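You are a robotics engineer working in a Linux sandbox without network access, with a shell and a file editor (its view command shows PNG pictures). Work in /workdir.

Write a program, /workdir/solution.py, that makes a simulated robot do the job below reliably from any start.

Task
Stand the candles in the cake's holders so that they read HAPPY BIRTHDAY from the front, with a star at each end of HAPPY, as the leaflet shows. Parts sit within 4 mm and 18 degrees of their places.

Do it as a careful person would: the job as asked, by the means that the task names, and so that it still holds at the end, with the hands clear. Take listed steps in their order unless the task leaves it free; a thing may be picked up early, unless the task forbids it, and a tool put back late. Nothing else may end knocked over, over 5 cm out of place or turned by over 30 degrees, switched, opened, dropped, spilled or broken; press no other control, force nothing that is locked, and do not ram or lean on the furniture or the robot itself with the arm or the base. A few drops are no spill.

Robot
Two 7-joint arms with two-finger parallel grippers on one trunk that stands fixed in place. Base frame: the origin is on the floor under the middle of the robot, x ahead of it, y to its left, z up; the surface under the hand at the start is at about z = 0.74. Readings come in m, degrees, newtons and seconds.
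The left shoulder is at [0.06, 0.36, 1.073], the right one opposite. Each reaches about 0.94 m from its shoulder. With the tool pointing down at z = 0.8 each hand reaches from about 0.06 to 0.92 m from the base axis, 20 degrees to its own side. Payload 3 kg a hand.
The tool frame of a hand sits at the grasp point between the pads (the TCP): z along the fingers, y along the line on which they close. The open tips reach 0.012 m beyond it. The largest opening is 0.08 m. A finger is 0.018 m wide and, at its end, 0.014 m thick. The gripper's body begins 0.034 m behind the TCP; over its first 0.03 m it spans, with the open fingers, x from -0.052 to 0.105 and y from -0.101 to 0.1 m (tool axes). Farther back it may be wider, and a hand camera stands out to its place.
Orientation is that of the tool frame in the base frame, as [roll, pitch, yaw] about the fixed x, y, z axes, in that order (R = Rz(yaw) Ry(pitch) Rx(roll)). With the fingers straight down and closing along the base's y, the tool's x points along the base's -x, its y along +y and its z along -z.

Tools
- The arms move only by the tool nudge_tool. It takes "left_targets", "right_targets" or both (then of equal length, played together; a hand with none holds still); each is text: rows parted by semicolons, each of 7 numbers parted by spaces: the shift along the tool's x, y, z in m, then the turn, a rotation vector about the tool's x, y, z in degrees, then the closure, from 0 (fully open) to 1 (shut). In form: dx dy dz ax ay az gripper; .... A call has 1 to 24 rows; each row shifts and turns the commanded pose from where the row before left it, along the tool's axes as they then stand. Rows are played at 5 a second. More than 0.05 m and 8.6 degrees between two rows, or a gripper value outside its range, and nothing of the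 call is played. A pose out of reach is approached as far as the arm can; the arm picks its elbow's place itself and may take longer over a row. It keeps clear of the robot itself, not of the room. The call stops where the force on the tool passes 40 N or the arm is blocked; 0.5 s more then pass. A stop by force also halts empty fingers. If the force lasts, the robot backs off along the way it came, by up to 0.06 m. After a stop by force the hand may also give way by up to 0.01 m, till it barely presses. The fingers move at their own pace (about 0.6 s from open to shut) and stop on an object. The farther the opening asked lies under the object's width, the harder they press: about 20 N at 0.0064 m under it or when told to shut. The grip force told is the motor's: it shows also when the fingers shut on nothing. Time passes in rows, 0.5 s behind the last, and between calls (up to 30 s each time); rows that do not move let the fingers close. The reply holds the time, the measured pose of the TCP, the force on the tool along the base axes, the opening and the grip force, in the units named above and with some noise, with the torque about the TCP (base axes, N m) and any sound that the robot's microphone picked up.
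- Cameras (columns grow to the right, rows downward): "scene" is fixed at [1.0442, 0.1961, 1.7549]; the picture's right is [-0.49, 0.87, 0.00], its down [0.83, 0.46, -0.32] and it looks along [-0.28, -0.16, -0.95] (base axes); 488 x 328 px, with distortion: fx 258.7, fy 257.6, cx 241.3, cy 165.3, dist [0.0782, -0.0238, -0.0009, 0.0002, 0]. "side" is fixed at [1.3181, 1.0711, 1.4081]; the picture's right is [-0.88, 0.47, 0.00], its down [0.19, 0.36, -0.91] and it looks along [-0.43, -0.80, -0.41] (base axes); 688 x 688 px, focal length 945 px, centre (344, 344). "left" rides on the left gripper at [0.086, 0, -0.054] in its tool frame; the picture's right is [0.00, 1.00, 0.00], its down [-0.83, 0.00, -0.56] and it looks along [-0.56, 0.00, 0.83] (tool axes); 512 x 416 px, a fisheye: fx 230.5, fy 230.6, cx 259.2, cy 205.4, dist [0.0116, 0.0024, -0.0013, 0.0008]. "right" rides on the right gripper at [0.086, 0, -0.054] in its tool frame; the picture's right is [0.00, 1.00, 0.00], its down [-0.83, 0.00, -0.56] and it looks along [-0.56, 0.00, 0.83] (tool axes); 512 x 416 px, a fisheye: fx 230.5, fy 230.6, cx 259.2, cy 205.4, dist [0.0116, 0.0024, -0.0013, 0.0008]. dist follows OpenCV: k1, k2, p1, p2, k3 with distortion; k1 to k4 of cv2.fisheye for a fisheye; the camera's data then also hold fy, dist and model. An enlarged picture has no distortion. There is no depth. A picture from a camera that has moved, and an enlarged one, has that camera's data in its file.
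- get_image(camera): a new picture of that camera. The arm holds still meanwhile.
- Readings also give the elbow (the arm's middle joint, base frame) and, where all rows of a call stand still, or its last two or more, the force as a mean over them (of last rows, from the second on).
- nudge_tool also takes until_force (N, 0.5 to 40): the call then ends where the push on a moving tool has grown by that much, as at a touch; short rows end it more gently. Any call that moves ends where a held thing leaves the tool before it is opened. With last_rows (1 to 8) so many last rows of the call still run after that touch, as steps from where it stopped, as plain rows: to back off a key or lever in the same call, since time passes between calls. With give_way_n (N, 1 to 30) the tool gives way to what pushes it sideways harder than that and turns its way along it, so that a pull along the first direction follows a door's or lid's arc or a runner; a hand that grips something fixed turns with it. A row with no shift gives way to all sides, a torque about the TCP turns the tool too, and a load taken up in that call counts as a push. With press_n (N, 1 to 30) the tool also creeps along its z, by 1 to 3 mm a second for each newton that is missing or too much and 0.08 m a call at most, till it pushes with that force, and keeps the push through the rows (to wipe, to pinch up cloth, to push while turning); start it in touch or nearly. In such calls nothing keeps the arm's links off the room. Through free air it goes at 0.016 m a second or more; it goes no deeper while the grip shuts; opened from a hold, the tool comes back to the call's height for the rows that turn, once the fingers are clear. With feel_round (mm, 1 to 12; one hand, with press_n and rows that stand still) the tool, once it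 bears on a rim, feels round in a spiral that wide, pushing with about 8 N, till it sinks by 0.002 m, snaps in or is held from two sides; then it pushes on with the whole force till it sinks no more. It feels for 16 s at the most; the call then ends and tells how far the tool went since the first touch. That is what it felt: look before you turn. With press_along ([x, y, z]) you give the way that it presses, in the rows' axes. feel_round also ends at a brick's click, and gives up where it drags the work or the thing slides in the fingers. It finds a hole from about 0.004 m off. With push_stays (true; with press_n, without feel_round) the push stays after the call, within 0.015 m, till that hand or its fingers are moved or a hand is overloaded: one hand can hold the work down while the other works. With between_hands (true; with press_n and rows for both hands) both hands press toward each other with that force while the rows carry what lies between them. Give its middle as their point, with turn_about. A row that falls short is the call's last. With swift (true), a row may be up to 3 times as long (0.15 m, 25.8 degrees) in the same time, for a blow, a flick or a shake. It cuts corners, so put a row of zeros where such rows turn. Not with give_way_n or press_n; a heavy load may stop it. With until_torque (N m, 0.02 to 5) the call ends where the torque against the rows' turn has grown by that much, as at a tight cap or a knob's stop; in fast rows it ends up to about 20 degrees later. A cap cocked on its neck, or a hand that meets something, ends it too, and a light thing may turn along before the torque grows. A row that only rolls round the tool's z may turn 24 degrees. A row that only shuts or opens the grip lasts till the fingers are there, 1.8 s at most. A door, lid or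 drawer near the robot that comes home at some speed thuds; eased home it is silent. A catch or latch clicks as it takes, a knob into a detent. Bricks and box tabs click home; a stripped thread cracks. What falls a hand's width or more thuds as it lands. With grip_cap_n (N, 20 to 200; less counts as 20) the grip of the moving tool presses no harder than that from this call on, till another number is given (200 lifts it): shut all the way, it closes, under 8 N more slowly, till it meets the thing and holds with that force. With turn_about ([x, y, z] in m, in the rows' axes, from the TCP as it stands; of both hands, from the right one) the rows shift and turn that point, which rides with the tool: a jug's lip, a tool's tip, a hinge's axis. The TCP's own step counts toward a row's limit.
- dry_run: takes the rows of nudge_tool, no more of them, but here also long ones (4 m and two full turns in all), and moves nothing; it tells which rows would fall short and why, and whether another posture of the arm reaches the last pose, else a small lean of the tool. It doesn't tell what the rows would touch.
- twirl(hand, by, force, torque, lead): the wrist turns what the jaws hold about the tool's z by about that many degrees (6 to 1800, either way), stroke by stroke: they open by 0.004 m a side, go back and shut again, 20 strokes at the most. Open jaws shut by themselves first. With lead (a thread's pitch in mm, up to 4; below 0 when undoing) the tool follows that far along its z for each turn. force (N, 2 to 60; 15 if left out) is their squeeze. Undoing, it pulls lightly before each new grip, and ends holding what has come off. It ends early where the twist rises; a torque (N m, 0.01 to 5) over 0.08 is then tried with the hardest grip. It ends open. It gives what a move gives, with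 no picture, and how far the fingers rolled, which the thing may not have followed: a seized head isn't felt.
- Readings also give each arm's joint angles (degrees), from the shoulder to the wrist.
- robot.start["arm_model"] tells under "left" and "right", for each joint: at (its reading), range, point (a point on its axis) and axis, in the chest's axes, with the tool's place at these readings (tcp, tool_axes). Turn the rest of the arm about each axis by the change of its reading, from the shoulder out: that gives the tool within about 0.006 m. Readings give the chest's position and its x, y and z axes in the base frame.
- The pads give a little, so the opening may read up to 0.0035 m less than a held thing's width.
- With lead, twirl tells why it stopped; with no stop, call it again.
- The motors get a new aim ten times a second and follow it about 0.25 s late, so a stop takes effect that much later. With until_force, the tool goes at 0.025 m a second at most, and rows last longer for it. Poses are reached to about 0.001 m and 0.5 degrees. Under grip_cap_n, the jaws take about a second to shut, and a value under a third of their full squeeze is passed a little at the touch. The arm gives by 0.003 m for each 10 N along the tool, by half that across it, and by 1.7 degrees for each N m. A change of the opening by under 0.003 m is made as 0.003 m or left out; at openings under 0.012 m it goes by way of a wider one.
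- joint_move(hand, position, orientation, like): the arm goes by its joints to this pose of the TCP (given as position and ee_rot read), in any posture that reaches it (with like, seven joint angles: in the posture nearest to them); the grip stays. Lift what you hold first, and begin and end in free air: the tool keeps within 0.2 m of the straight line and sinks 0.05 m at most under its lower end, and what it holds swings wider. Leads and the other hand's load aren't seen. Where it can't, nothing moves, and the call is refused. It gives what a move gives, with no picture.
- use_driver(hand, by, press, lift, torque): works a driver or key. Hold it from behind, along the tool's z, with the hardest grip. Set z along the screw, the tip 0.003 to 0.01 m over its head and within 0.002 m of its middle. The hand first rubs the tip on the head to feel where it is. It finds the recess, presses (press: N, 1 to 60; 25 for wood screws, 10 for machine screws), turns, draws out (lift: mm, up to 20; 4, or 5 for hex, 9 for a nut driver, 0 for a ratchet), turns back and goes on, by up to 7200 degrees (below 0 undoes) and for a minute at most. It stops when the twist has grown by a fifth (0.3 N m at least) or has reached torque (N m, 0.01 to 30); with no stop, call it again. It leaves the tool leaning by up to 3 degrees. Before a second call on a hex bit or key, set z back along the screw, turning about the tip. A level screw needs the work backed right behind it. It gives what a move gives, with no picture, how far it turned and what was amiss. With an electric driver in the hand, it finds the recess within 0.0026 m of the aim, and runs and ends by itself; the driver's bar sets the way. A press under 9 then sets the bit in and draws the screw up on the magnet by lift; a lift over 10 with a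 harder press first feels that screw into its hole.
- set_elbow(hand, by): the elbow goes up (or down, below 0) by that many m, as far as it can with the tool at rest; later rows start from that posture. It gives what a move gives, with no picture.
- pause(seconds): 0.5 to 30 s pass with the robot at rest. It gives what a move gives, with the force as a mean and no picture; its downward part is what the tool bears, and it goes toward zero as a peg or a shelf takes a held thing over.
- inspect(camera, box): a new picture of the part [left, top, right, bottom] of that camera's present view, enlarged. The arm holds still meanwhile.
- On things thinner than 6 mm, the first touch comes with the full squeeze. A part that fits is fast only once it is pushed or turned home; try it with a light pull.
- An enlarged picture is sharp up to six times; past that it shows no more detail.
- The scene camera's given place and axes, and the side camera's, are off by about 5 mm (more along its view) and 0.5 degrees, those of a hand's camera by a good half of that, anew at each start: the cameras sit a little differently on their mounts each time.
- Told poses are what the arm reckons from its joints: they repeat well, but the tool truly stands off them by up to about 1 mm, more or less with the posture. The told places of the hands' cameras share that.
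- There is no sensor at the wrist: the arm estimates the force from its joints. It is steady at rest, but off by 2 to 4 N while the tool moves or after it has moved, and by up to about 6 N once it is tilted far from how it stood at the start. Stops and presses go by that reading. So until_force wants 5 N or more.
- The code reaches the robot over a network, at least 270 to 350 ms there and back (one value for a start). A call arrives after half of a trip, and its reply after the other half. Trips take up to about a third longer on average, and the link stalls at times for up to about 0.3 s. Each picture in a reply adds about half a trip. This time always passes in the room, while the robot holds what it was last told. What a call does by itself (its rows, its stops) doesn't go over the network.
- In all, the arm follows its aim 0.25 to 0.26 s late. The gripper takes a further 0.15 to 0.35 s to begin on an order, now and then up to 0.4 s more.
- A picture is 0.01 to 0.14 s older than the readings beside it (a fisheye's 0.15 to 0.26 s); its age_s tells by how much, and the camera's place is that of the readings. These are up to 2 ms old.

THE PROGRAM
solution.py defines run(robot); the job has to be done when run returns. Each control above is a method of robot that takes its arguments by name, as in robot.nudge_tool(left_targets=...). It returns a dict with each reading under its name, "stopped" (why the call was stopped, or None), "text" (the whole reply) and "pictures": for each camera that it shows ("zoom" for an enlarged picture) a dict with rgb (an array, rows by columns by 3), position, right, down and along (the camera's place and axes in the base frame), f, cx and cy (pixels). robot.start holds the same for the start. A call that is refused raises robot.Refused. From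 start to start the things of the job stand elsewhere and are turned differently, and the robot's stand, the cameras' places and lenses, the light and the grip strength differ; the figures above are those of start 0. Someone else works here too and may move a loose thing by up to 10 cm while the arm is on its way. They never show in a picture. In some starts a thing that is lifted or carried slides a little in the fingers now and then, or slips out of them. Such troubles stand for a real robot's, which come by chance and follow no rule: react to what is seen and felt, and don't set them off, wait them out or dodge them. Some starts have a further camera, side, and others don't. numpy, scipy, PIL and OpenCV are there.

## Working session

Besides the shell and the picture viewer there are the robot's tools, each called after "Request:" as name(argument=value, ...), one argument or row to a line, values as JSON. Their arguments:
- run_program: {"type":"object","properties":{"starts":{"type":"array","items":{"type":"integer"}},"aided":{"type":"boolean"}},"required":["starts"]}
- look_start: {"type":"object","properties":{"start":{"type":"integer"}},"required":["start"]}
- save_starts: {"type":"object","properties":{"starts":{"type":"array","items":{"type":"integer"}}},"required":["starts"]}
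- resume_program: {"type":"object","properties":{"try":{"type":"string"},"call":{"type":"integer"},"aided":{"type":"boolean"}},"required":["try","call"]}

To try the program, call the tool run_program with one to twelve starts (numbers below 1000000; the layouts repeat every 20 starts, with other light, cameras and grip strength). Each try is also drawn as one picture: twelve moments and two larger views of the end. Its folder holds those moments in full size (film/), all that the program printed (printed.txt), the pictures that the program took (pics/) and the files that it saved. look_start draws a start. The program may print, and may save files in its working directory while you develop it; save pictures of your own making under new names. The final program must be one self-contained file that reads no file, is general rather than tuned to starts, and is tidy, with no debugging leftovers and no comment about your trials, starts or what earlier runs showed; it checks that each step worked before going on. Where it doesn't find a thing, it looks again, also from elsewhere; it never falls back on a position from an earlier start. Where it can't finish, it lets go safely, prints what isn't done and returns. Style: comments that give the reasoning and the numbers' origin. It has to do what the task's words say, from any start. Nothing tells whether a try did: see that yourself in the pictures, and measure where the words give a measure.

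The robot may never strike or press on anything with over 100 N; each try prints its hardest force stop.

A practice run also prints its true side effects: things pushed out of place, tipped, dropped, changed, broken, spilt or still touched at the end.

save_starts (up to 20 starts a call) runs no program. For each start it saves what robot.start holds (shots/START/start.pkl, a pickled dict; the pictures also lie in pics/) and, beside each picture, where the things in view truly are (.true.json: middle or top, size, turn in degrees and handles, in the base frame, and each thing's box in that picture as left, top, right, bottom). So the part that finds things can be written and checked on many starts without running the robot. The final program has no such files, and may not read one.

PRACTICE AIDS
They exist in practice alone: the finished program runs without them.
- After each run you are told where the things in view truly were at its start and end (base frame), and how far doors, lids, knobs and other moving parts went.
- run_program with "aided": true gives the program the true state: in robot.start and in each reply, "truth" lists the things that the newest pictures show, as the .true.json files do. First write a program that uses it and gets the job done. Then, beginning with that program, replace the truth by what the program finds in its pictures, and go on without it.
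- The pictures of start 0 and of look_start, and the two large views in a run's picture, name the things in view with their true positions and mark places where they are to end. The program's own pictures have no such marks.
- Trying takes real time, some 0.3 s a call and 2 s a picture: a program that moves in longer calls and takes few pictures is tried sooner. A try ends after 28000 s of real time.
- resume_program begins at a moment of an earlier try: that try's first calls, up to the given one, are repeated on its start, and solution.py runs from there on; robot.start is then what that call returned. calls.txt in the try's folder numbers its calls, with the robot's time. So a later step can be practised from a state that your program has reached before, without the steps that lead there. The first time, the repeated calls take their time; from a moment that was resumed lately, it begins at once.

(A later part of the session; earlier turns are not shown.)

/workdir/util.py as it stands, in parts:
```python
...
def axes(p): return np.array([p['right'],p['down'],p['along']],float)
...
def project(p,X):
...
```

```bash
cd /workdir; cat aided_v1.py | head -150; cat reach.py; cat mont.py; ls -la runs/008_start20 runs/008_start20/pics | head -60
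```

```text
import numpy as np, cv2, pickle
from scipy.spatial.transform import Rotation as Rot

def down(yaw, lean=0.0):
    """tool frame: fingers down, tool x at azimuth yaw"""
    return (Rot.from_euler('z',yaw,degrees=True)*Rot.from_euler('x',180,degrees=True)*Rot.from_euler('y',lean,degrees=True)).as_matrix()
class Bot:
    def __init__(s,robot):
        s.r=robot; s.last=robot.start; s.grip={'left':0.,'right':0.}; s.log=[]; s.cmd={h:s.pose(h) for h in ('left','right')}
    def pose(s,h):
        return np.array(s.last[h+'_position']), Rot.from_euler('xyz',s.last[h+'_ee_rot'],degrees=True).as_matrix()
    def rows(s,h,way,step=0.04,grip=None):
        p,R=s.cmd[h]; g=s.grip[h] if grip is None else grip; out=[]
        for q,Q in way:
            q=np.array(q,float); Q=R if Q is None else Q
            rv=Rot.from_matrix(R.T@Q).as_rotvec()
            n=max(1,int(np.ceil(max(np.linalg.norm(q-p)/step,np.degrees(np.linalg.norm(rv))/8))))
            for i in range(n):
                Ri=R@Rot.from_rotvec(rv*i/n).as_matrix()
                out.append(np.r_[Ri.T@(q-p)/n,np.degrees(rv)/n,g])
            p,R=q,Q
        s.cmd[h]=(p,R)
        return out
    def play(s,h,rows,**kw):
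        for i in range(0,len(rows),24):
            s.last=s.r.nudge_tool(**{h+'_targets':'; '.join(' '.join('%.5f'%v for v in r) for r in rows[i:i+24])},**kw)
            s.grip[h]=rows[-1][6]
            if s.last['stopped']: break
        return s.last
    def go(s,h,p,R=None,step=0.04,grip=None,**kw):
        s.play(h,s.rows(h,[(p,R)],step,grip),**kw)
        q,Q=s.pose(h)
        if VERB: print(h,'err mm',np.round((q-p)*1000,1),'rot',None if R is None else np.round(Rot.from_matrix(Q@R.T).as_rotvec(degrees=True),2),'F',s.last[h+'_contact_force'],'w',s.last[h+'_width'],s.last[h+'_finger_force'],'t',s.last['clock'])
        return s.last
    def rest(s,h,t=0.5):
        s.last=s.r.pause(seconds=t); q,Q=s.pose(h); p,R=s.cmd[h]
        print('   rest err mm',np.round((q-p)*1000,1),'rot',np.round(Rot.from_matrix(Q@R.T).as_rotvec(degrees=True),2),'F',s.last.get(h+'_mean force'),'t',s.last['clock'])
    def truth(s,name,near=None):
        r=s.r.get_image(camera='scene'); T=[t for t in r['truth'] if name in t['name']]
        if near is not None: T=sorted(T,key=lambda t:np.linalg.norm(np.array(t['centre'])-near))[:1]
        print('   TRUTH',T); return T
    def close(s,h,g,**kw):
        s.play(h,[np.r_[np.zeros(6),g]],**kw)
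        if VERB: print(h,'grip',g,s.last[h+'_width'],s.last[h+'_finger_force'],s.last[h+'_contact_force'],'t',s.last['clock'])
    def zoom(s,cam,box):
        r=s.r.inspect(camera=cam,box=[int(b) for b in box]); s.log.append((cam,box,{k:v for k,v in r.items() if k!='pictures'})); return r['pictures']['zoom']
    def pic(s,cam):
        r=s.r.get_image(camera=cam); s.log.append((cam,None,{k:v for k,v in r.items() if k!='pictures'})); return r['pictures'][cam]
VERB=False
SH={'left':np.array([0.06,0.36,1.073]),'right':np.array([0.06,-0.36,1.073])}
def wd(h,p):
    v=np.array(p)+[0,0,0.2071]-SH[h]; return np.hypot(np.hypot(v[0],v[1])-0.088,v[2])
def run(robot):
    b=Bot(robot)
    state={}
    def T(tag,held=None):
        tr=b.last['truth']
        for i,t in enumerate(tr):
            key=(t['name'],sum(1 for u in tr[:i] if u['name']==t['name']))
            if len(tr)==16 and key in state and key!=held:
                o=state[key]
                if np.linalg.norm(np.array(o['centre'])-t['centre'])>0.0025 or abs(o['yaw']-t['yaw'])>2 or abs(o['tilt']-t['tilt'])>2: print('  MOVED',tag,b.last['clock'],key,o['centre'],o['yaw'],'->',t['centre'],t['yaw'],t['tilt'])
            if len(tr)==16: state[key]=t
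        if len(tr)!=16: print('  only',len(tr))
        extra=[l for l in b.last['text'].split('\n') if not l.startswith(('left','right','chest','clock'))]
        if extra and 'as much as was asked' not in extra[0]: print('  TEXT',tag,extra)
    T('start')
    def inhand(h,key,tag):
        T(tag,key); p,R=b.pose(h); t=state[key]; d=R.T@(np.array(t['centre'])-p)*1000
        if np.linalg.norm(d-[0,0,11.5])>2.8 or t['tilt']>1: print('  INHAND',tag,key,np.round(d,1),t['tilt'],t['yaw'],'w',b.last[h+'_width'],b.last[h+'_finger_force'],'t',b.last['clock'])
        return np.linalg.norm(d)<0.03*1000
    def cake():
        ck=state[('birthday cake',0)]; a=np.radians(ck['yaw']-90); ex=np.array([np.cos(a),np.sin(a)])
        return np.array(ck['centre'][:2]),ex,np.array([-ex[1],ex[0]]),ck['yaw']-90
    rows=[['star']+list('happy')+['star'],list('birthday')]
    order=[(0,i) for i in (1,2,3,4,5,0,6)]+[(1,i) for i in range(8)]
    used=set(); side={'left':1,'right':-1}
    c,ex,ey,yaw=cake()
    park={h:[c[0]+0.0,c[1]+side[h]*0.36,0.98] for h in side}
    for h in side:
        p,R=b.pose(h); b.go(h,[p[0],p[1],1.1],R); b.go(h,[*park[h][:2],1.1],down(90*side[h])); b.go(h,park[h],None,grip=0.7); T('park')
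    for r,i in order:
        l=rows[r][i]; name='star candle' if l=='star' else f'letter {l} candle'
        c,ex,ey,yaw=cake(); q=c+ex*(r-0.5)*0.058+ey*(i-(len(rows[r])-1)/2)*0.031
        twin=[(rr,ii) for rr,ii in order if rows[rr][ii]==l]
        keys=sorted([k for k in state if k[0]==name and k not in used],key=lambda k:state[k]['centre'][1])
        off=lambda ri:(ri[1]-(len(rows[ri[0]])-1)/2)
        key=keys[0] if off((r,i))==min(map(off,twin)) else keys[-1]
        used.add(key)
        h='left' if state[key]['centre'][1]>c[1] else 'right'
        if max(wd(h,[*q,0.845]),wd(h,state[key]['centre']))>0.716: continue
        for _ in range(3):
            t=state[key]; p=t['centre'][:2]; R=down(t['yaw']-90+90*side[h])
            b.go(h,[*p,0.92],R,grip=0.7); T('over '+l)
            b.go(h,[*p,0.84],R); T('hover '+l)
            if np.linalg.norm(np.array(state[key]['centre'][:2])-p)<0.002: break
        if state[key]['tilt']>10: print('lying',state[key]); b.go(h,park[h]); continue
        b.go(h,[*p,0.789],R,step=0.015); T('down '+l)
        b.close(h,1.0,grip_cap_n=20); ok=inhand(h,key,'grip')
        b.go(h,[*p,0.90],R,step=0.02); ok=inhand(h,key,'lift')
        if ok:
          for _ in range(3):
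            c,ex,ey,yaw=cake(); q=c+ex*(r-0.5)*0.058+ey*(i-(len(rows[r])-1)/2)*0.031; R=down(yaw+90*side[h])
            b.go(h,[*q,0.90],R); ok=inhand(h,key,'carry')
            if np.linalg.norm(cake()[0]-c)<0.002: break
        if ok:
            b.go(h,[*q,0.86],R,step=0.02); ok=inhand(h,key,'above')
        if ok:
            p,Q=b.pose(h); d=np.array(state[key]['centre'])-p
            if np.linalg.norm(d-[0,0,-0.0115])>0.002 or state[key]['tilt']>1:
                b.zoom(h,[200,190,320,310]); b.pic('side')
            else: d=np.array([0,0,-0.0115])
            b.go(h,[*(q-d[:2]),0.8325-d[2]],R,step=0.004,until_force=6); inhand(h,key,'in')
            b.close(h,0.75); T('open',key)
            b.go(h,[*q,0.92],R,step=0.02); T('up '+l)
            t=state[key]
            if np.linalg.norm(np.array(t['centre'])-[*q,0.83])>0.003: print(l,h,'placed err',np.round((np.array(t['centre'])-[*q,0.83])*1000,1),t['yaw']-90-yaw,t['tilt'],'t',b.last['clock'])
        else:
            b.pic(h); b.pic('side'); b.last=robot.pause(seconds=1); T('lost'); print('LOST',state[key])
            p,R=b.pose(h); b.cmd[h]=(p,R); b.go(h,[*p[:2],0.92],R,grip=0.7)
        b.cmd[h]=b.pose(h)
        b.go(h,park[h],down(90*side[h])); T('parked')
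from util import *
from scipy.spatial.transform import Rotation as Rot
SH={'L':np.array([0.06,0.36,1.073]),'R':np.array([0.06,-0.36,1.073])}
def wd(h,p,al,be):
    z=np.array([np.sin(np.radians(be)),np.cos(np.radians(be))*np.sin(np.radians(al)),-np.cos(np.radians(be))*np.cos(np.radians(al))])
    v=p-0.2071*z-SH[h]; a=v@z
    return np.hypot(np.sqrt(v@v-a*a)-0.088,a)
rows=[['star']+list('happy')+['star'],list('birthday')]
if __name__=='__main__':
  for s in range(20):
    T=truth(s); ck=[t for t in T if 'cake' in t['name']][0]; a=np.radians(ck['yaw']-90); c=np.array(ck['centre'][:2]); ex=np.array([np.cos(a),np.sin(a)]); ey=np.array([-ex[1],ex[0]])
    C={}
    for t in T:
        if 'candle' in t['name']: C.setdefault(t['name'].replace('letter ','').replace(' candle',''),[]).append(np.r_[t['centre'][:2],0.79])
    pl={}
    for r,row in enumerate(rows):
        for i,l in enumerate(row): pl.setdefault(l,[]).append(np.r_[c+ex*(r-0.5)*0.058+ey*(i-(len(row)-1)/2)*0.031,0.845])
    out=[]
    for l in C:
        for p,q in zip(sorted(C[l],key=lambda p:p[1]),sorted(pl[l],key=lambda p:p[1])):
            def best(als,b1,b2): return min((max(wd(h,p,al,b1),wd(h,q,al,b2)),h,al) for h in 'LR' for al in als)
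            d0=best([0],0,0); d1=best([0],3,5); d2=best(range(-15,16,5),3,5)
            if d0[0]>0.712: out.append(f"{l}:{d0[1]} {d0[0]:.3f}/{d1[0]:.3f}/{d2[0]:.3f}")
    H=[q for v in pl.values() for q in v]; 
    both=lambda Q,b:min(max(wd('L',q,0,b),wd('R',q,0,b)) for q in Q)
    print(s,ck['centre'][:2],'  '.join(out),'| front relay %.3f back %.3f rack %.3f'%(both([q for q in H if (q[:2]-c)@ex>0],0),both([q for q in H if (q[:2]-c)@ex<0],0),both([p for v in C.values() for p in v],0)))
import sys,cv2,numpy as np
out,cols,w=sys.argv[1],int(sys.argv[2]),int(sys.argv[3]); fs=sys.argv[4:]
ims=[]
for f in fs:
    im=cv2.imread(f); h=int(round(im.shape[0]*w/im.shape[1])); im=cv2.resize(im,(w,h),interpolation=cv2.INTER_AREA if w<im.shape[1] else cv2.INTER_CUBIC)
    cv2.putText(im,f.split('/')[-1][:-4],(4,14),0,0.45,(0,255,255),1); ims.append(im)
H=max(i.shape[0] for i in ims)
ims=[np.pad(i,((0,H-i.shape[0]),(0,0),(0,0))) for i in ims]
while len(ims)%cols: ims.append(np.zeros_like(ims[0]))
cv2.imwrite(out,np.vstack([np.hstack(ims[i:i+cols]) for i in range(0,len(ims),cols)]))
runs/008_start20:
total 25716
drwxr-xr-x  4 agent agent     4096 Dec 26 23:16 .
drwxr-xr-x 32 agent agent     4096 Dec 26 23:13 ..
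-rw-r--r--  1 agent agent     2870 Jan  1  1970 calls.txt
-rw-r--r--  1 agent agent 24775426 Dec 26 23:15 data.pkl
drwxr-xr-x  2 agent agent     4096 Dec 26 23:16 film
-rw-r--r--  1 agent agent  1519752 Jan  1  1970 film.png
drwxr-xr-x  2 agent agent     4096 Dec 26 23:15 pics
-rw-r--r--  1 agent agent      308 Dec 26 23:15 printed.txt
-rw-r--r--  1 agent agent     6892 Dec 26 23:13 solution.py

runs/008_start20/pics:
total 13316
drwxr-xr-x 2 agent agent   4096 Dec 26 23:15 .
drwxr-xr-x 4 agent agent   4096 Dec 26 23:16 ..
-rw-r--r-- 1 agent agent    270 Jan  1  1970 000_left.json
-rw-r--r-- 1 agent agent 344535 Jan  1  1970 000_left.png
-rw-r--r-- 1 agent agent    266 Jan  1  1970 000_right.json
-rw-r--r-- 1 agent agent 275293 Jan  1  1970 000_right.png
-rw-r--r-- 1 agent agent    274 Jan  1  1970 000_scene.json
-rw-r--r-- 1 agent agent 244288 Jan  1  1970 000_scene.png
-rw-r--r-- 1 agent agent    198 Jan  1  1970 000_side.json
-rw-r--r-- 1 agent agent 766230 Jan  1  1970 000_side.png
-rw-r--r-- 1 agent agent    269 Jan  1  1970 006_left.json
-rw-r--r-- 1 agent agent 346586 Jan  1  1970 006_left.png
-rw-r--r-- 1 agent agent    273 Jan  1  1970 007_right.json
-rw-r--r-- 1 agent agent 271768 Jan  1  1970 007_right.png
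-rw-r--r-- 1 agent agent    193 Jan  1  1970 008_zoom.json
-rw-r--r-- 1 agent agent 432018 Jan  1  1970 008_zoom.png
-rw-r--r-- 1 agent agent    194 Jan  1  1970 009_zoom.json
-rw-r--r-- 1 agent agent 343474 Jan  1  1970 009_zoom.png
-rw-r--r-- 1 agent agent    195 Jan  1  1970 012_zoom.json
-rw-r--r-- 1 agent agent 402174 Jan  1  1970 012_zoom.png
-rw-r--r-- 1 agent agent    272 Jan  1  1970 017_left.json
-rw-r--r-- 1 agent agent 353370 Jan  1  1970 017_left.png
-rw-r--r-- 1 agent agent    269 Jan  1  1970 021_left.json
-rw-r--r-- 1 agent agent 352509 Jan  1  1970 021_left.png
-rw-r--r-- 1 agent agent    277 Jan  1  1970 024_left.json
-rw-r--r-- 1 agent agent 358329 Jan  1  1970 024_left.png
-rw-r--r-- 1 agent agent    273 Jan  1  1970 028_left.json
-rw-r--r-- 1 agent agent 352767 Jan  1  1970 028_left.png
-rw-r--r-- 1 agent agent    197 Jan  1  1970 032_zoom.json
-rw-r--r-- 1 agent agent 310012 Jan  1  1970 032_zoom.png
-rw-r--r-- 1 agent agent    270 Jan  1  1970 037_right.json
-rw-r--r-- 1 agent agent 294932 Jan  1  1970 037_right.png
-rw-r--r-- 1 agent agent    274 Jan  1  1970 041_right.json
-rw-r--r-- 1 agent agent 296278 Jan  1  1970 041_right.png
-rw-r--r-- 1 agent agent    278 Jan  1  1970 044_right.json
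-rw-r--r-- 1 agent agent 302670 Jan  1  1970 044_right.png
-rw-r--r-- 1 agent agent    272 Jan  1  1970 048_right.json
-rw-r--r-- 1 agent agent 290171 Jan  1  1970 048_right.png
-rw-r--r-- 1 agent agent    198 Jan  1  1970 055_zoom.json
-rw-r--r-- 1 agent agent 285755 Jan  1  1970 055_zoom.png
-rw-r--r-- 1 agent agent    270 Jan  1  1970 065_right.json
-rw-r--r-- 1 agent agent 296032 Jan  1  1970 065_right.png
-rw-r--r-- 1 agent agent    197 Jan  1  1970 066_zoom.json
-rw-r--r-- 1 agent agent 328037 Jan  1  1970 066_zoom.png
-rw-r--r-- 1 agent agent    195 Jan  1  1970 071_zoom.json
-rw-r--r-- 1 agent agent 318768 Jan  1  1970 071_zoom.png
```

```bash
cd /workdir; cat > ds.py <<'E'
import pickle, numpy as np, cv2
def load(s): return pickle.load(open(f'/workdir/runs/008_start{s}/data.pkl','rb'))
S=[20,22,24,26,28,30,32,35,36,39]
def mont(ims,cols,w,out,labels=None):
    o=[]
    for i,im in enumerate(ims):
        h=int(round(im.shape[0]*w/im.shape[1])); im=cv2.resize(np.ascontiguousarray(im),(w,h),interpolation=cv2.INTER_AREA if w<im.shape[1] else cv2.INTER_CUBIC)
        if im.ndim==2: im=cv2.cvtColor(im,cv2.COLOR_GRAY2RGB)
        if labels: cv2.putText(im,str(labels[i]),(4,14),0,0.45,(0,255,255),1)
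        o.append(im)
    H=max(i.shape[0] for i in o); o=[np.pad(i,((0,H-i.shape[0]),(0,0),(0,0))) for i in o]
    while len(o)%cols: o.append(np.zeros_like(o[0]))
    cv2.imwrite(out,np.vstack([np.hstack(o[i:i+cols]) for i in range(0,len(o),cols)])[:,:,::-1])
E
python3 -c "
from ds import *
D=load(20)
print([(d['tag'],d['h']) for d in D]); print({k:v for k,v in D[0]['pic'].items() if k!='rgb'}); print({k:v for k,v in D[2]['pic'].items() if k!='rgb'}); print(D[0]['truth'][:3])
mont([d['pic']['rgb'] for d in D[:12]],4,480,'my/a.png',[d['tag']+d['h'] for d in D[:12]])
mont([d['pic']['rgb'] for d in D[14:29]],5,400,'my/b.png',[d['tag']+d['h'] for d in D[14:29]])
"
```

```text
[('wide', 'left'), ('wide', 'right'), ('cakezoom', 'left'), ('cakezoom', 'right'), ('rack', 'left'), ('cal', 'left'), ('cal', 'left'), ('cal', 'left'), ('cal', 'left'), ('rack', 'right'), ('cal', 'right'), ('cal', 'right'), ('cal', 'right'), ('cal', 'right'), ('hover', 'right'), ('cake', 'right'), ('held', 'right'), ('held2', 'right'), ('placed', 'right'), ('hover', 'left'), ('cake', 'left'), ('held', 'left'), ('held2', 'left'), ('placed', 'left'), ('hover', 'right'), ('cake', 'right'), ('held', 'right'), ('held2', 'right'), ('placed', 'right'), ('hover', 'left'), ('cake', 'left'), ('held', 'left'), ('held2', 'left'), ('placed', 'left')]
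{'position': array([0.62  , 0.4465, 1.1537]), 'right': array([ 1.0e+00,  1.7e-03, -1.0e-04]), 'down': array([ 0.0014, -0.8261,  0.5635]), 'along': array([ 0.001 , -0.5635, -0.8261]), 'f': 230.5, 'cx': 259.2, 'cy': 205.4, 'fy': 230.6, 'dist': array([ 0.0116,  0.0024, -0.0013,  0.0008]), 'model': 'fisheye', 'age_s': 0.23}
{'position': array([0.62  , 0.4465, 1.1537]), 'right': array([ 1.0e+00,  1.7e-03, -2.0e-04]), 'down': array([ 0.0015, -0.8261,  0.5635]), 'along': array([ 0.0009, -0.5635, -0.8261]), 'f': 499.7, 'cx': 91.5, 'cy': 122.0, 'age_s': 0.22}
[{'name': 'birthday cake', 'centre': [0.738, 0.097, 0.779], 'size': [0.316, 0.186, 0.078], 'yaw': 90.0, 'tilt': 0, 'foot_top_z': [0.74, 0.818]}, {'name': 'star candle', 'centre': [0.679, 0.39, 0.778], 'size': [0.026, 0.008, 0.047], 'yaw': 90.0, 'tilt': 0, 'foot_top_z': [0.754, 0.801]}, {'name': 'letter h candle', 'centre': [0.733, -0.19, 0.778], 'size': [0.024, 0.008, 0.047], 'yaw': 90.0, 'tilt': 0, 'foot_top_z': [0.754, 0.801]}]
```

View /workdir/my/a.png

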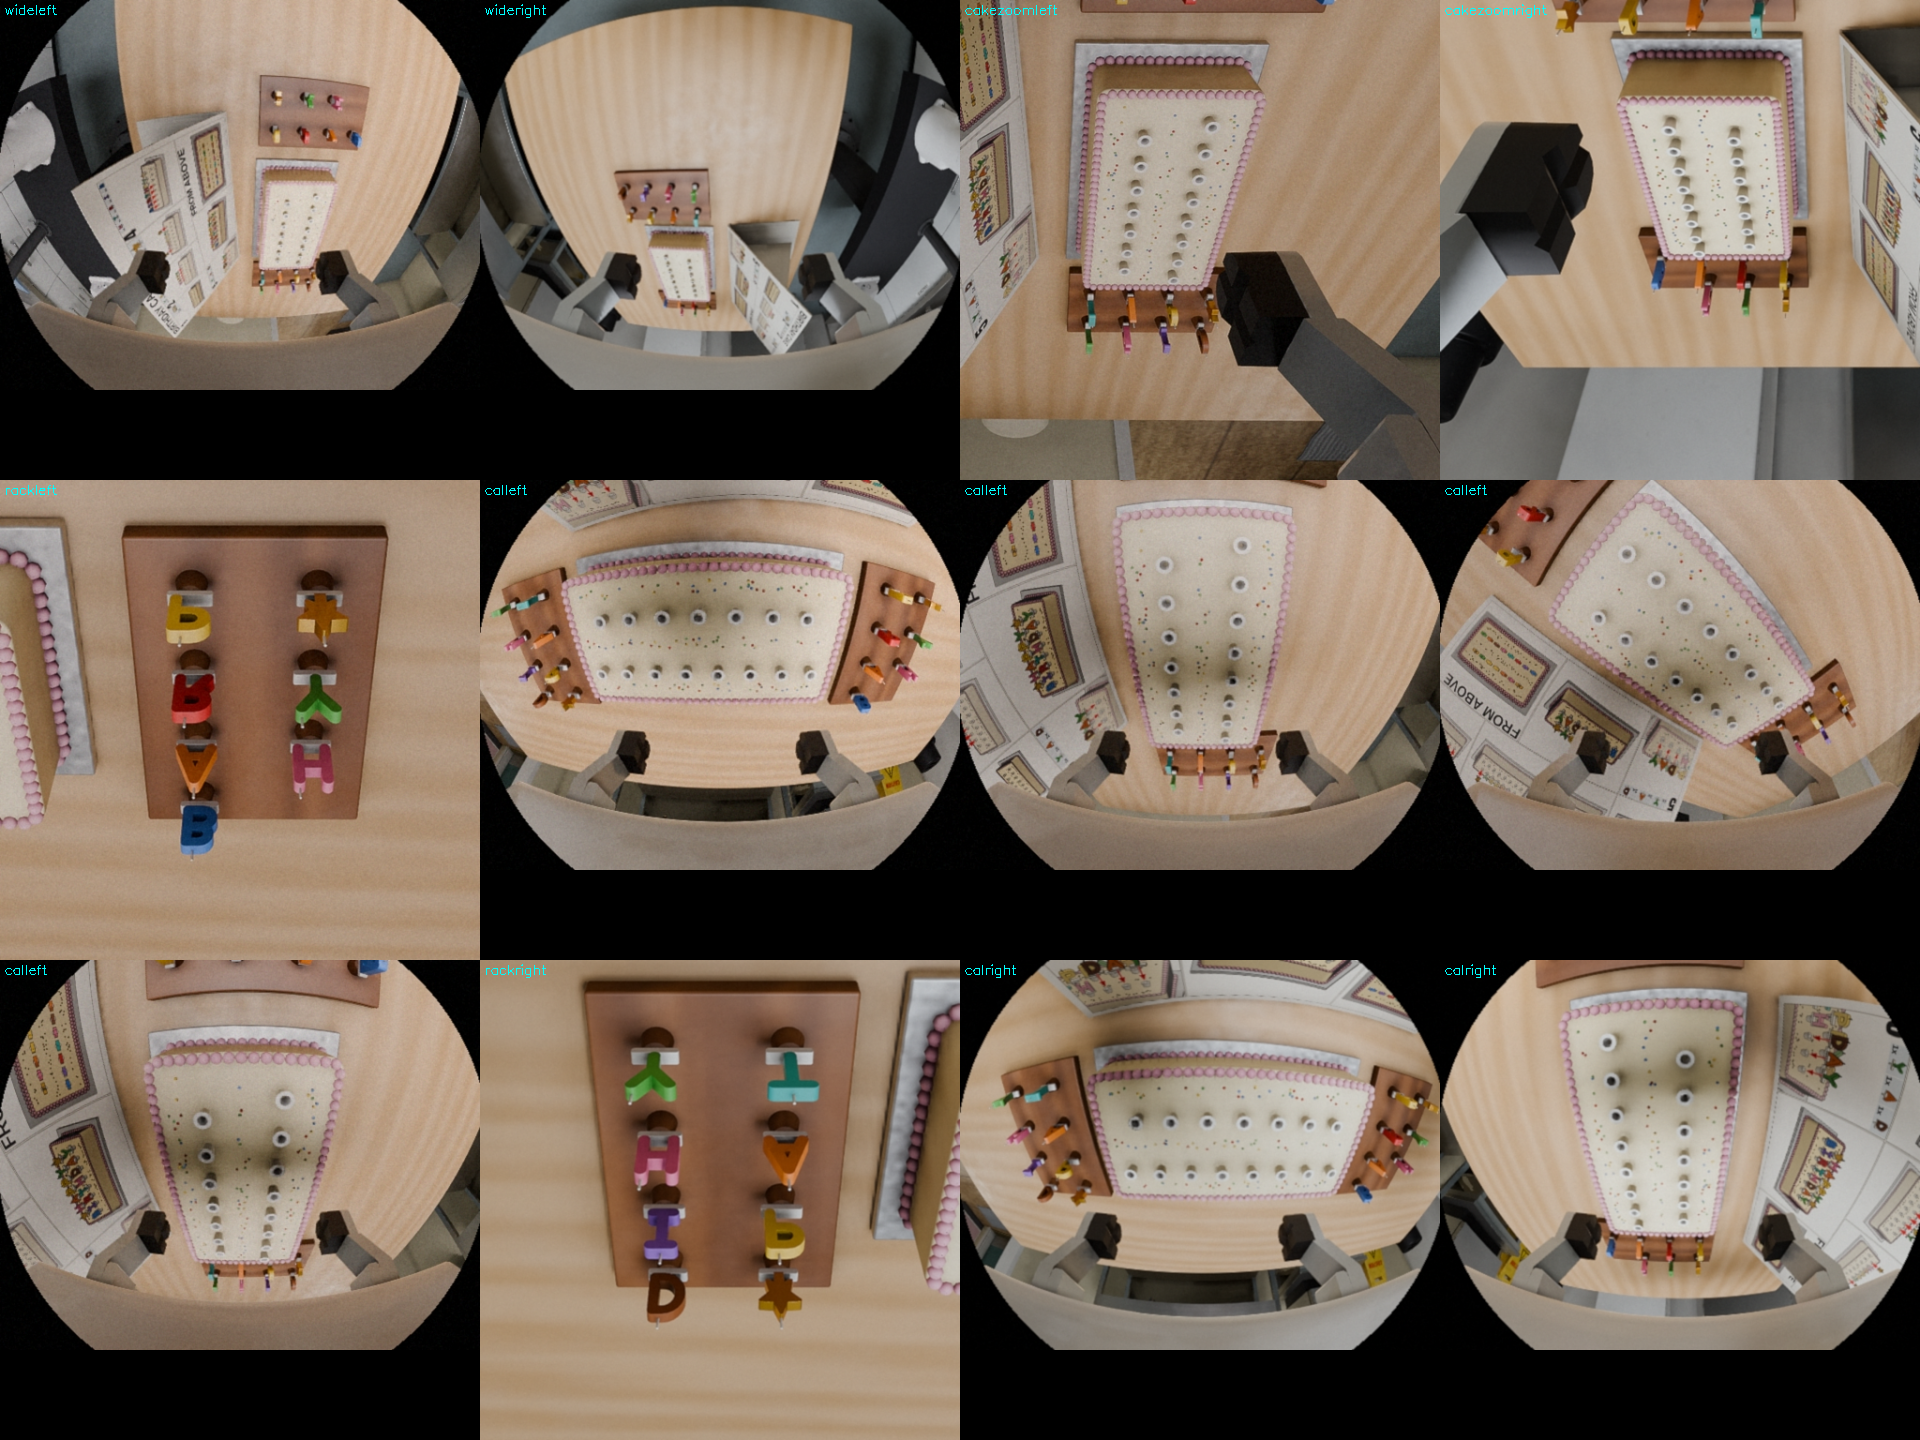

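View /workdir/my/b.png

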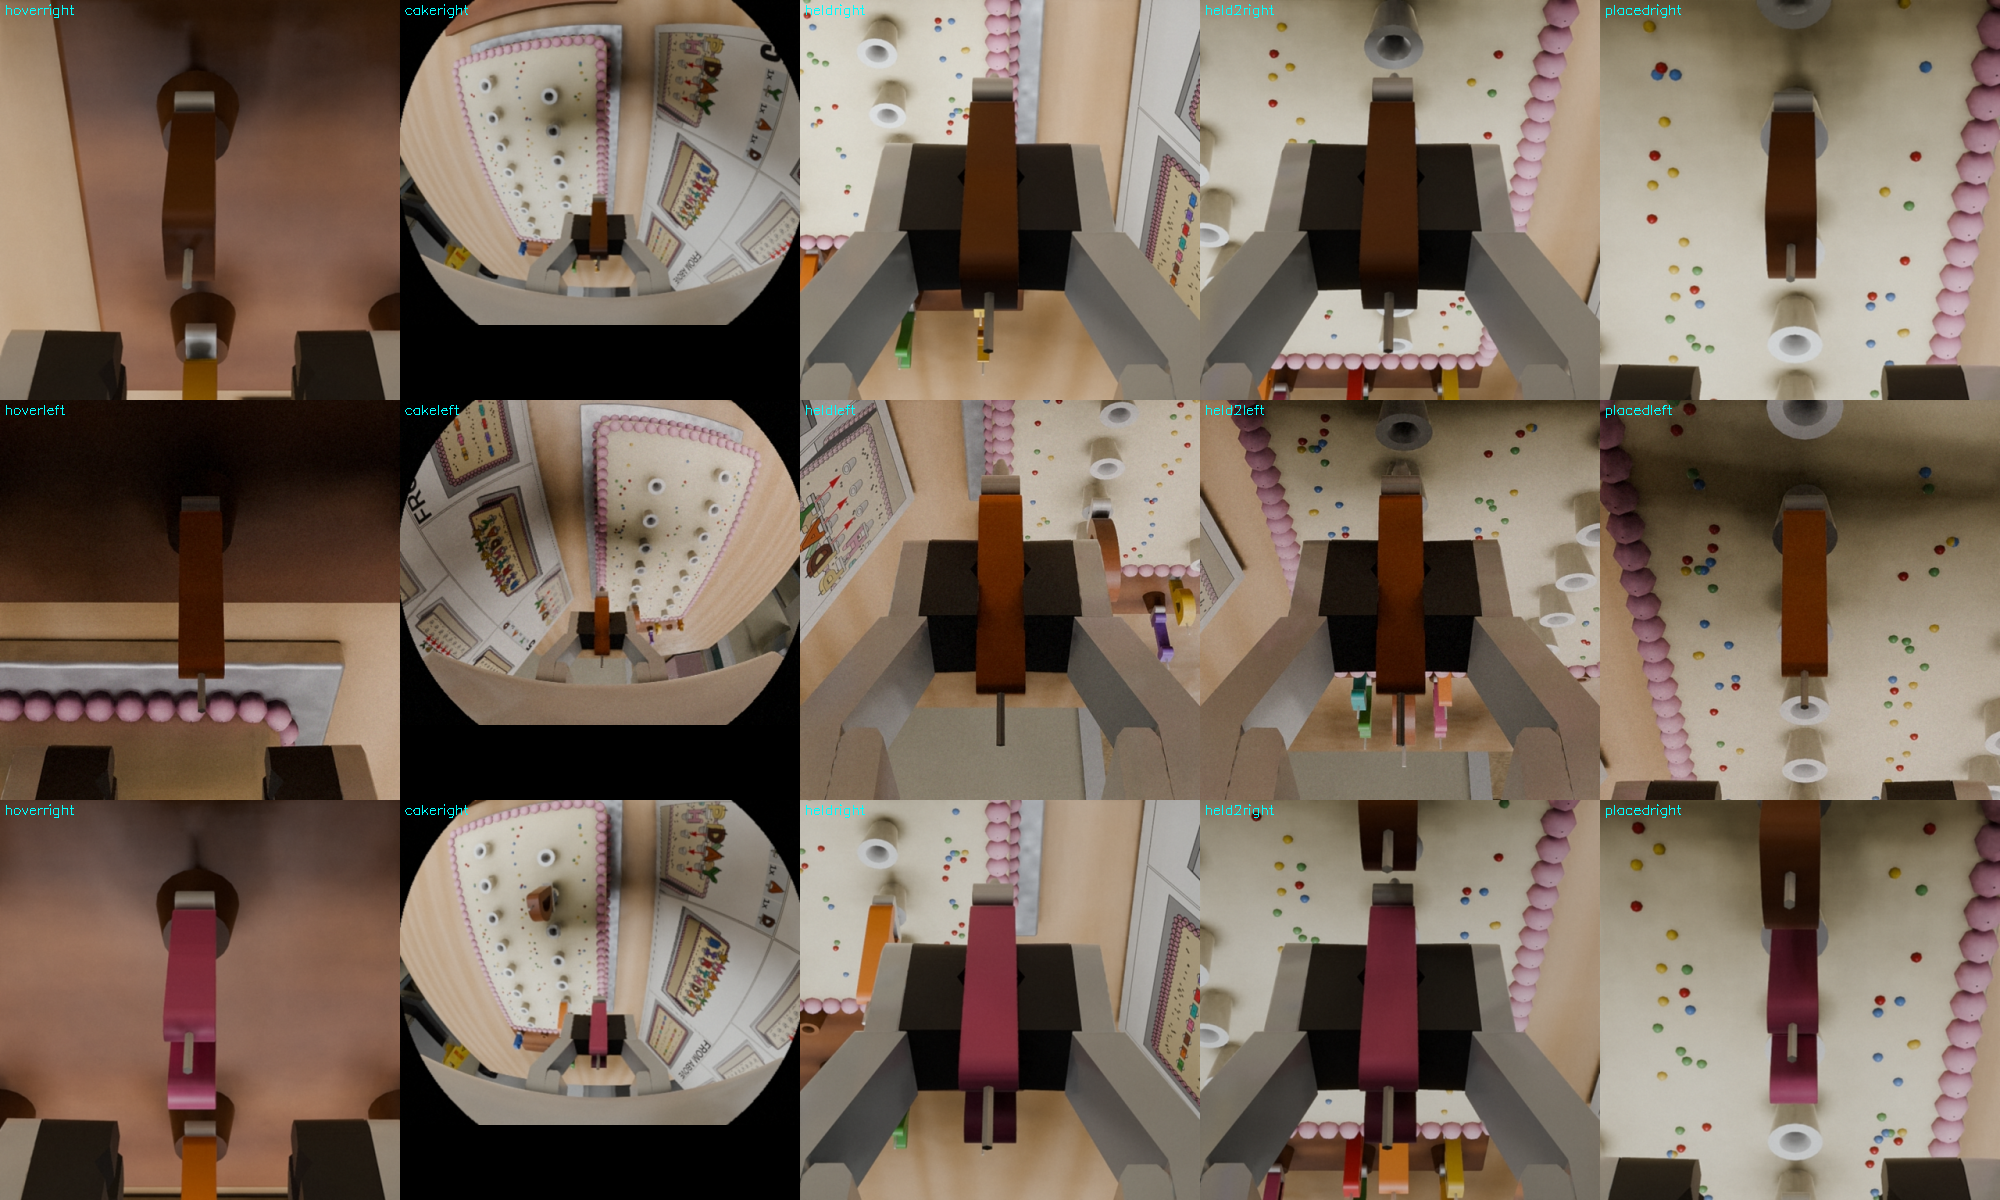

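```bash
cd /workdir; cat > t2.py <<'E'
# ring-based calibration with truth as the initial guess: measure bead and rack geometry
from ds import *
from util import project, axes
from scipy.optimize import least_squares
from scipy.spatial.transform import Rotation as Rot
from scipy.ndimage import map_coordinates
HOLD=np.array([[-0.030,(i-3)*0.031,0] for i in range(7)]+[[0.028,(i-3.5)*0.031,0] for i in range(8)])
def Rz(a): return Rot.from_euler('z',a,degrees=True).as_matrix()
def corr(d,m):
    p=dict(d['pic']); P,R=d['pose']; p['position']=p['position']+R@m[:3]
    A=axes(p)@(R@Rot.from_rotvec(m[3:]).as_matrix()@R.T).T; p['right'],p['down'],p['along']=A; return p
def rect(p,c,yaw,z,half,res):
    xs=np.arange(-half[0],half[0]+1e-9,res); ys=np.arange(-half[1],half[1]+1e-9,res)
    G=np.stack(np.meshgrid(xs,ys,indexing='ij'),-1).reshape(-1,2); X=np.c_[G,np.zeros(len(G))]@Rz(yaw).T+[c[0],c[1],z]
    uv=project(p,X).reshape(len(xs),len(ys),2).astype(np.float32)
    return cv2.remap(p['rgb'],uv[...,0],uv[...,1],cv2.INTER_CUBIC)
def rings(p,c,yaw,half):
    out=[]
    res=0.00025; r=np.hypot(*np.meshgrid(*[np.arange(-36,37)*res]*2))
    T=((r>0.0042)&(r<0.0068))*1.; T=T/T.sum(); A=(r<0.0034)*1.; B=((r>0.0074)&(r<0.009))*1.; T=(T-0.5*A/A.sum()-0.5*B/B.sum()).astype(np.float32)
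    for H in HOLD:
        q=c+Rz(yaw)@H; im=rect(p,q,yaw,q[2],(0.009+half,)*2,res).astype(np.float32)
        f=np.log(im[...,2]+5); s=cv2.matchTemplate(f,T,cv2.TM_CCORR); i,j=np.unravel_index(s.argmax(),s.shape)
        if 0<i<len(s)-1 and 0<j<len(s)-1:
            di=0.5*(s[i-1,j]-s[i+1,j])/(s[i-1,j]-2*s[i,j]+s[i+1,j]); dj=0.5*(s[i,j-1]-s[i,j+1])/(s[i,j-1]-2*s[i,j]+s[i,j+1])
        else: di=dj=0
        out.append(project(p,q+Rz(yaw)@np.array([(i+di)*res-half,(j+dj)*res-half,0]))[0])
    return np.array(out)
def calib(D,h):
    V=[d for d in D if d['tag']=='cal' and d['h']==h]; ck=[t for t in V[0]['truth'] if 'cake' in t['name']][0]
    x=np.r_[np.zeros(6),ck['centre'][:2],ck['yaw']-90]
    for half in (0.01,0.003):
        obs=[rings(corr(d,x[:6]),np.r_[x[6:8],0.818],x[8],half) for d in V]
        f=lambda x:np.concatenate([(project(corr(d,x[:6]),HOLD@Rz(x[8]).T+[x[6],x[7],0.818])-o).ravel() for d,o in zip(V,obs)])
        r=least_squares(f,x,loss='soft_l1',f_scale=0.5,x_scale='jac'); x=r.x
    return x,ck,r.fun
if __name__=='__main__':
    C={}
    for s in S:
        D=load(s)
        for h in ('left','right'):
            x,ck,f=calib(D,h); C[s,h]=x
            print(s,h,np.round(x[:3]*1000,1),np.round(np.degrees(x[3:6]),2),'cake err',np.round((x[6:8]-ck['centre'][:2])*1000,1),round(x[8]-ck['yaw']+90,2),'res',np.round(np.median(abs(f)),2),np.round(abs(f).max(),1))
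    pickle.dump(C,open('my/calib.pkl','wb'))
E
python3 t2.py
```

```text
20 left [ 2.8  0.7 -2.2] [-0.02 -0.08  0.06] cake err [ 0.6 -0.1] -0.3 res 0.1 0.5
20 right [-2.7  2.6  5. ] [ 0.19 -0.29  0.16] cake err [ 1.6 -0.4] -0.52 res 0.09 0.4
22 left [-1.2  0.7 -3.1] [-0.13  0.05 -0.34] cake err [0.3 0.4] 0.09 res 0.09 0.5
22 right [-4.6  3.1 -0.6] [-0.15 -0.1   0.35] cake err [1.  0.9] -0.33 res 0.07 0.3
24 left [ 4.6 -0.8 -1.6] [-0.15 -0.27 -0.01] cake err [-0.5 -0.2] -0.1 res 0.09 0.4
24 right [1.1 0.2 1.2] [-0.23 -0.21  0.34] cake err [ 1.1 -0.9] -0.1 res 0.09 0.3
26 left [ 3.5  1.9 -6.5] [-0.19 -0.17 -0.08] cake err [ 0.2 -0.1] -0.45 res 0.09 0.5
26 right [ 1.4  0.5 -5.1] [-0.37 -0.02  0.08] cake err [ 0.5 -1.1] -0.36 res 0.06 0.3
28 left [ 3.8  0.6 -2.8] [-0.17  0.12 -0.24] cake err [-0.2 -0.7] 0.1 res 0.08 0.4
28 right [ 1.5  0.1 -2.8] [-0.18  0.07  0.4 ] cake err [-0.2  0.7] -0.39 res 0.08 0.4
30 left [ 4.5  0.3 -5.3] [-0.12 -0.08  0.07] cake err [-0.8 -0.4] -0.47 res 0.11 0.4
30 right [-1.7 -1.5 -1.7] [-0.01  0.03 -0.02] cake err [-0.4 -0.3] -0.14 res 0.11 0.5
32 left [-0.9 -1.7  5. ] [-0.07 -0.14 -0.33] cake err [ 0.1 -0.1] -0.38 res 0.12 0.4
32 right [0.3 1.7 1.4] [-0.1   0.11  0.49] cake err [1.4 1.2] -0.57 res 0.1 0.4
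35 left [-3.8  0.7  0.8] [-0.03  0.34 -0.2 ] cake err [-1.   0.6] -0.17 res 0.08 0.3
35 right [-3.4 -0.4  1.4] [-0.26  0.   -0.12] cake err [-0.3  0.2] -0.19 res 0.1 0.4
36 left [ 0.4  0.  -6.7] [-0.2  -0.09  0.19] cake err [0.4 0.8] -0.27 res 0.08 0.5
36 right [-3.2  2.1  1.5] [-0.11 -0.43  0.19] cake err [ 0.7 -0.9] -0.2 res 0.12 0.4
39 left [-1.6  4.   1.2] [ 0.1  -0.06  0.15] cake err [-0.3  0.8] 0.26 res 0.08 0.3
39 right [-1.4 -2.5  1.6] [-0.01 -0.03  0.4 ] cake err [1.  0.1] 0.05 res 0.12 0.5
```

```bash
cd /workdir; cat > t3.py <<'E'
from t2 import *
C=pickle.load(open('my/calib.pkl','rb'))
ims=[]
for s,h,i in ((20,'left',0),(22,'right',0),(30,'left',1),(35,'right',2)):
    D=load(s); x=C[s,h]; d=[d for d in D if d['tag']=='cal' and d['h']==h][i]
    im=rect(corr(d,x[:6]),x[6:8],x[8],0.808,(0.08,0.15),0.0003)
    for v in np.arange(-0.07,0.071,0.01): cv2.line(im,(0,int(round((v+0.08)/0.0003))),(12,int(round((v+0.08)/0.0003))),(0,0,255),1)
    ims.append(im)
mont(ims,2,1001,'my/a.png')
E
python3 t3.py
```

```text
(no output)
```

View /workdir/my/a.png

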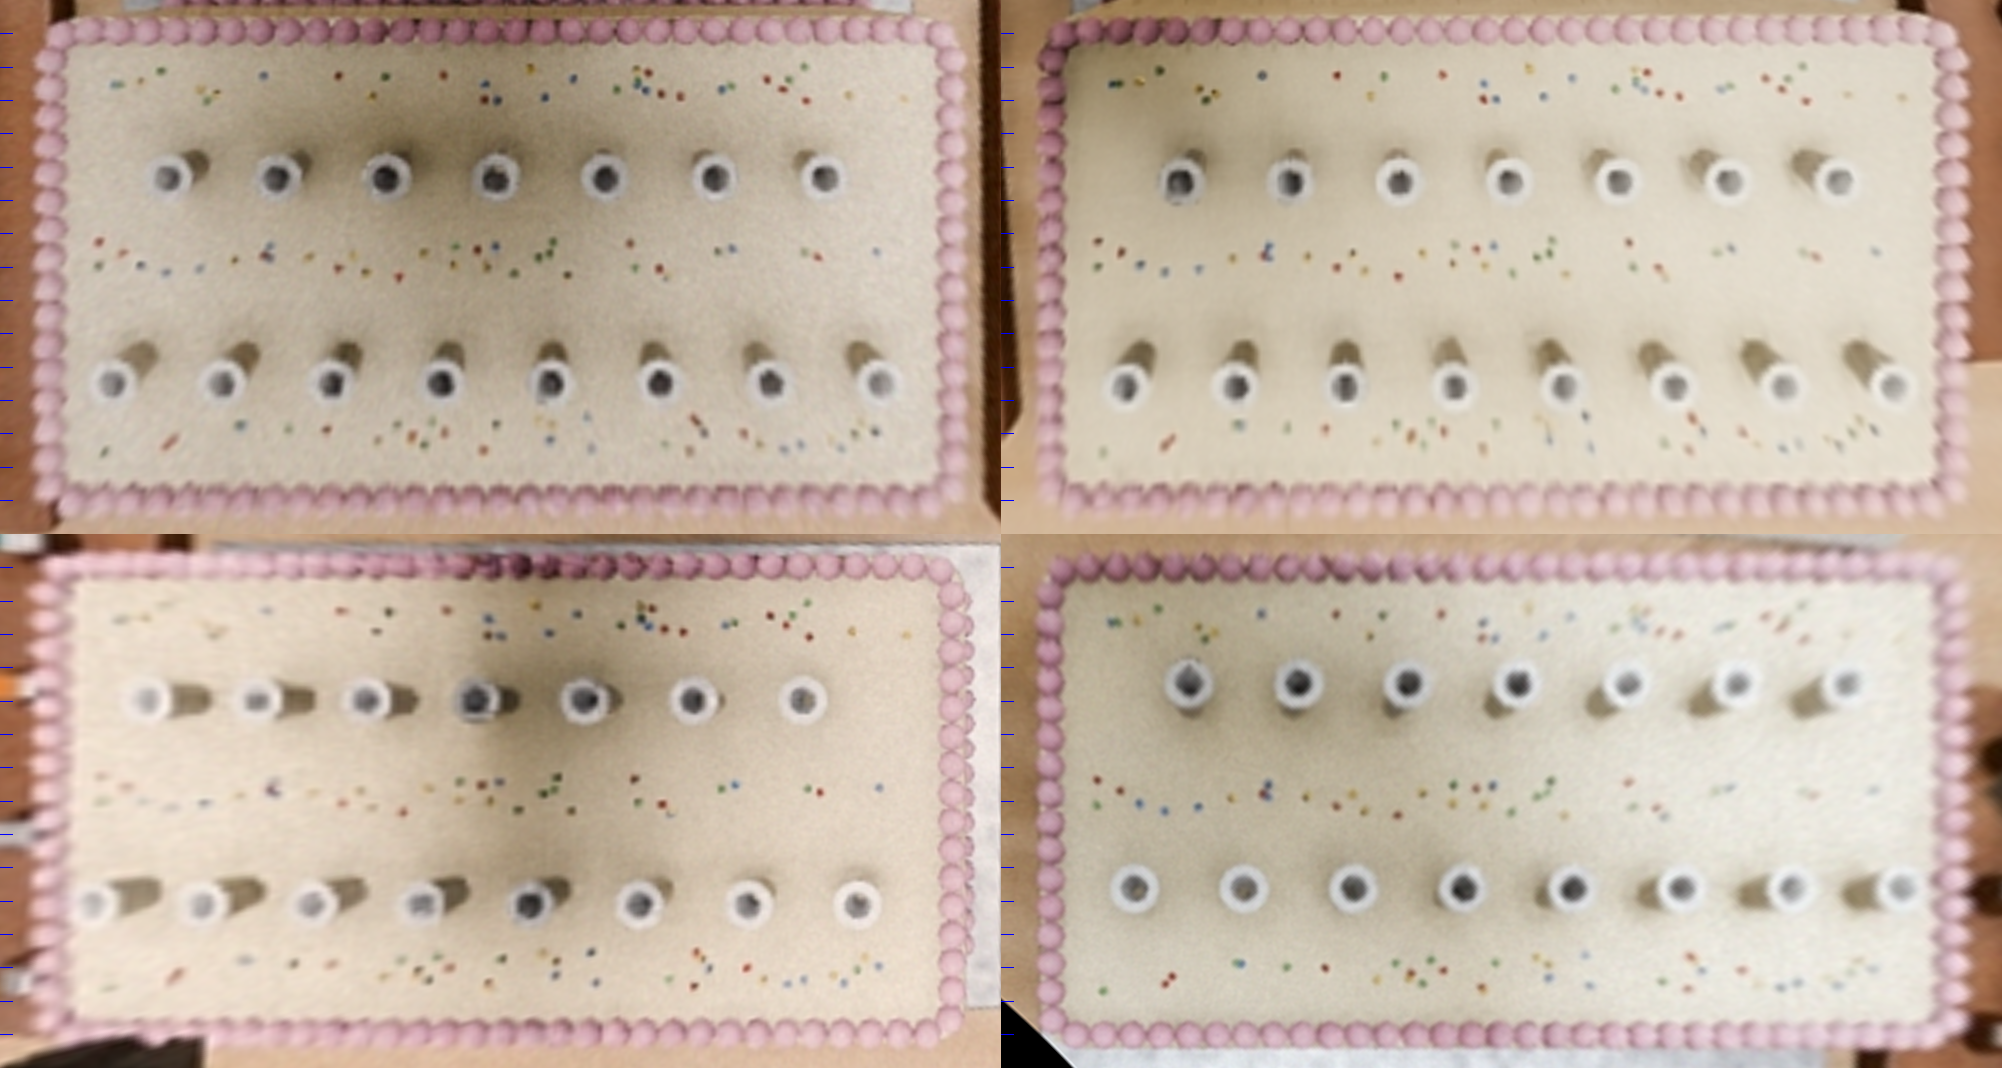

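```bash
cd /workdir; cat > t3.py <<'E'
from t2 import *
C=pickle.load(open('my/calib.pkl','rb'))
ims=[]
for s in (20,22,26,35):
  D=load(s)
  for h in ('left','right'):
    x=C[s,h]; d=[d for d in D if d['tag']=='rack' and d['h']==h][0]
    ck=[t for t in d['truth'] if 'cake' in t['name']][0]
    T=[t for t in d['truth'] if 'candle' in t['name'] and (t['centre'][1]>ck['centre'][1])==(h=='left')]
    yaw=np.mean([t['yaw'] for t in T])-90; L=np.array([t['centre'] for t in T])@Rz(yaw); L0=(L.min(0)+L.max(0))/2
    c=Rz(yaw)@L0
    if s==20: print(np.round((L-L0)*1000,1)[:,:2].tolist())
    im=rect(corr(d,x[:6]),c,yaw,0.754,(0.14,0.09),0.0004)
    for v in (-0.116,0.116): cv2.line(im,(0,int(round((v+0.14)/0.0004))),(100,int(round((v+0.14)/0.0004))),(0,0,255),1)
    for v in (-0.07,0.07): cv2.line(im,(int(round((v+0.09)/0.0004)),300),(int(round((v+0.09)/0.0004)),400),(0,0,255),1)
    ims.append(im)
mont(ims,4,451,'my/a.png')
E
python3 t3.py
```

```text
[[-81.0, 34.0], [27.0, -34.0], [-81.0, -34.0], [81.0, -34.0], [-27.0, -34.0], [27.0, 34.0], [-27.0, 34.0]]
[[-27.0, -34.0], [27.0, 34.0], [-81.0, -34.0], [81.0, 34.0], [27.0, -34.0], [-81.0, 34.0], [81.0, -34.0], [-27.0, 34.0]]
```

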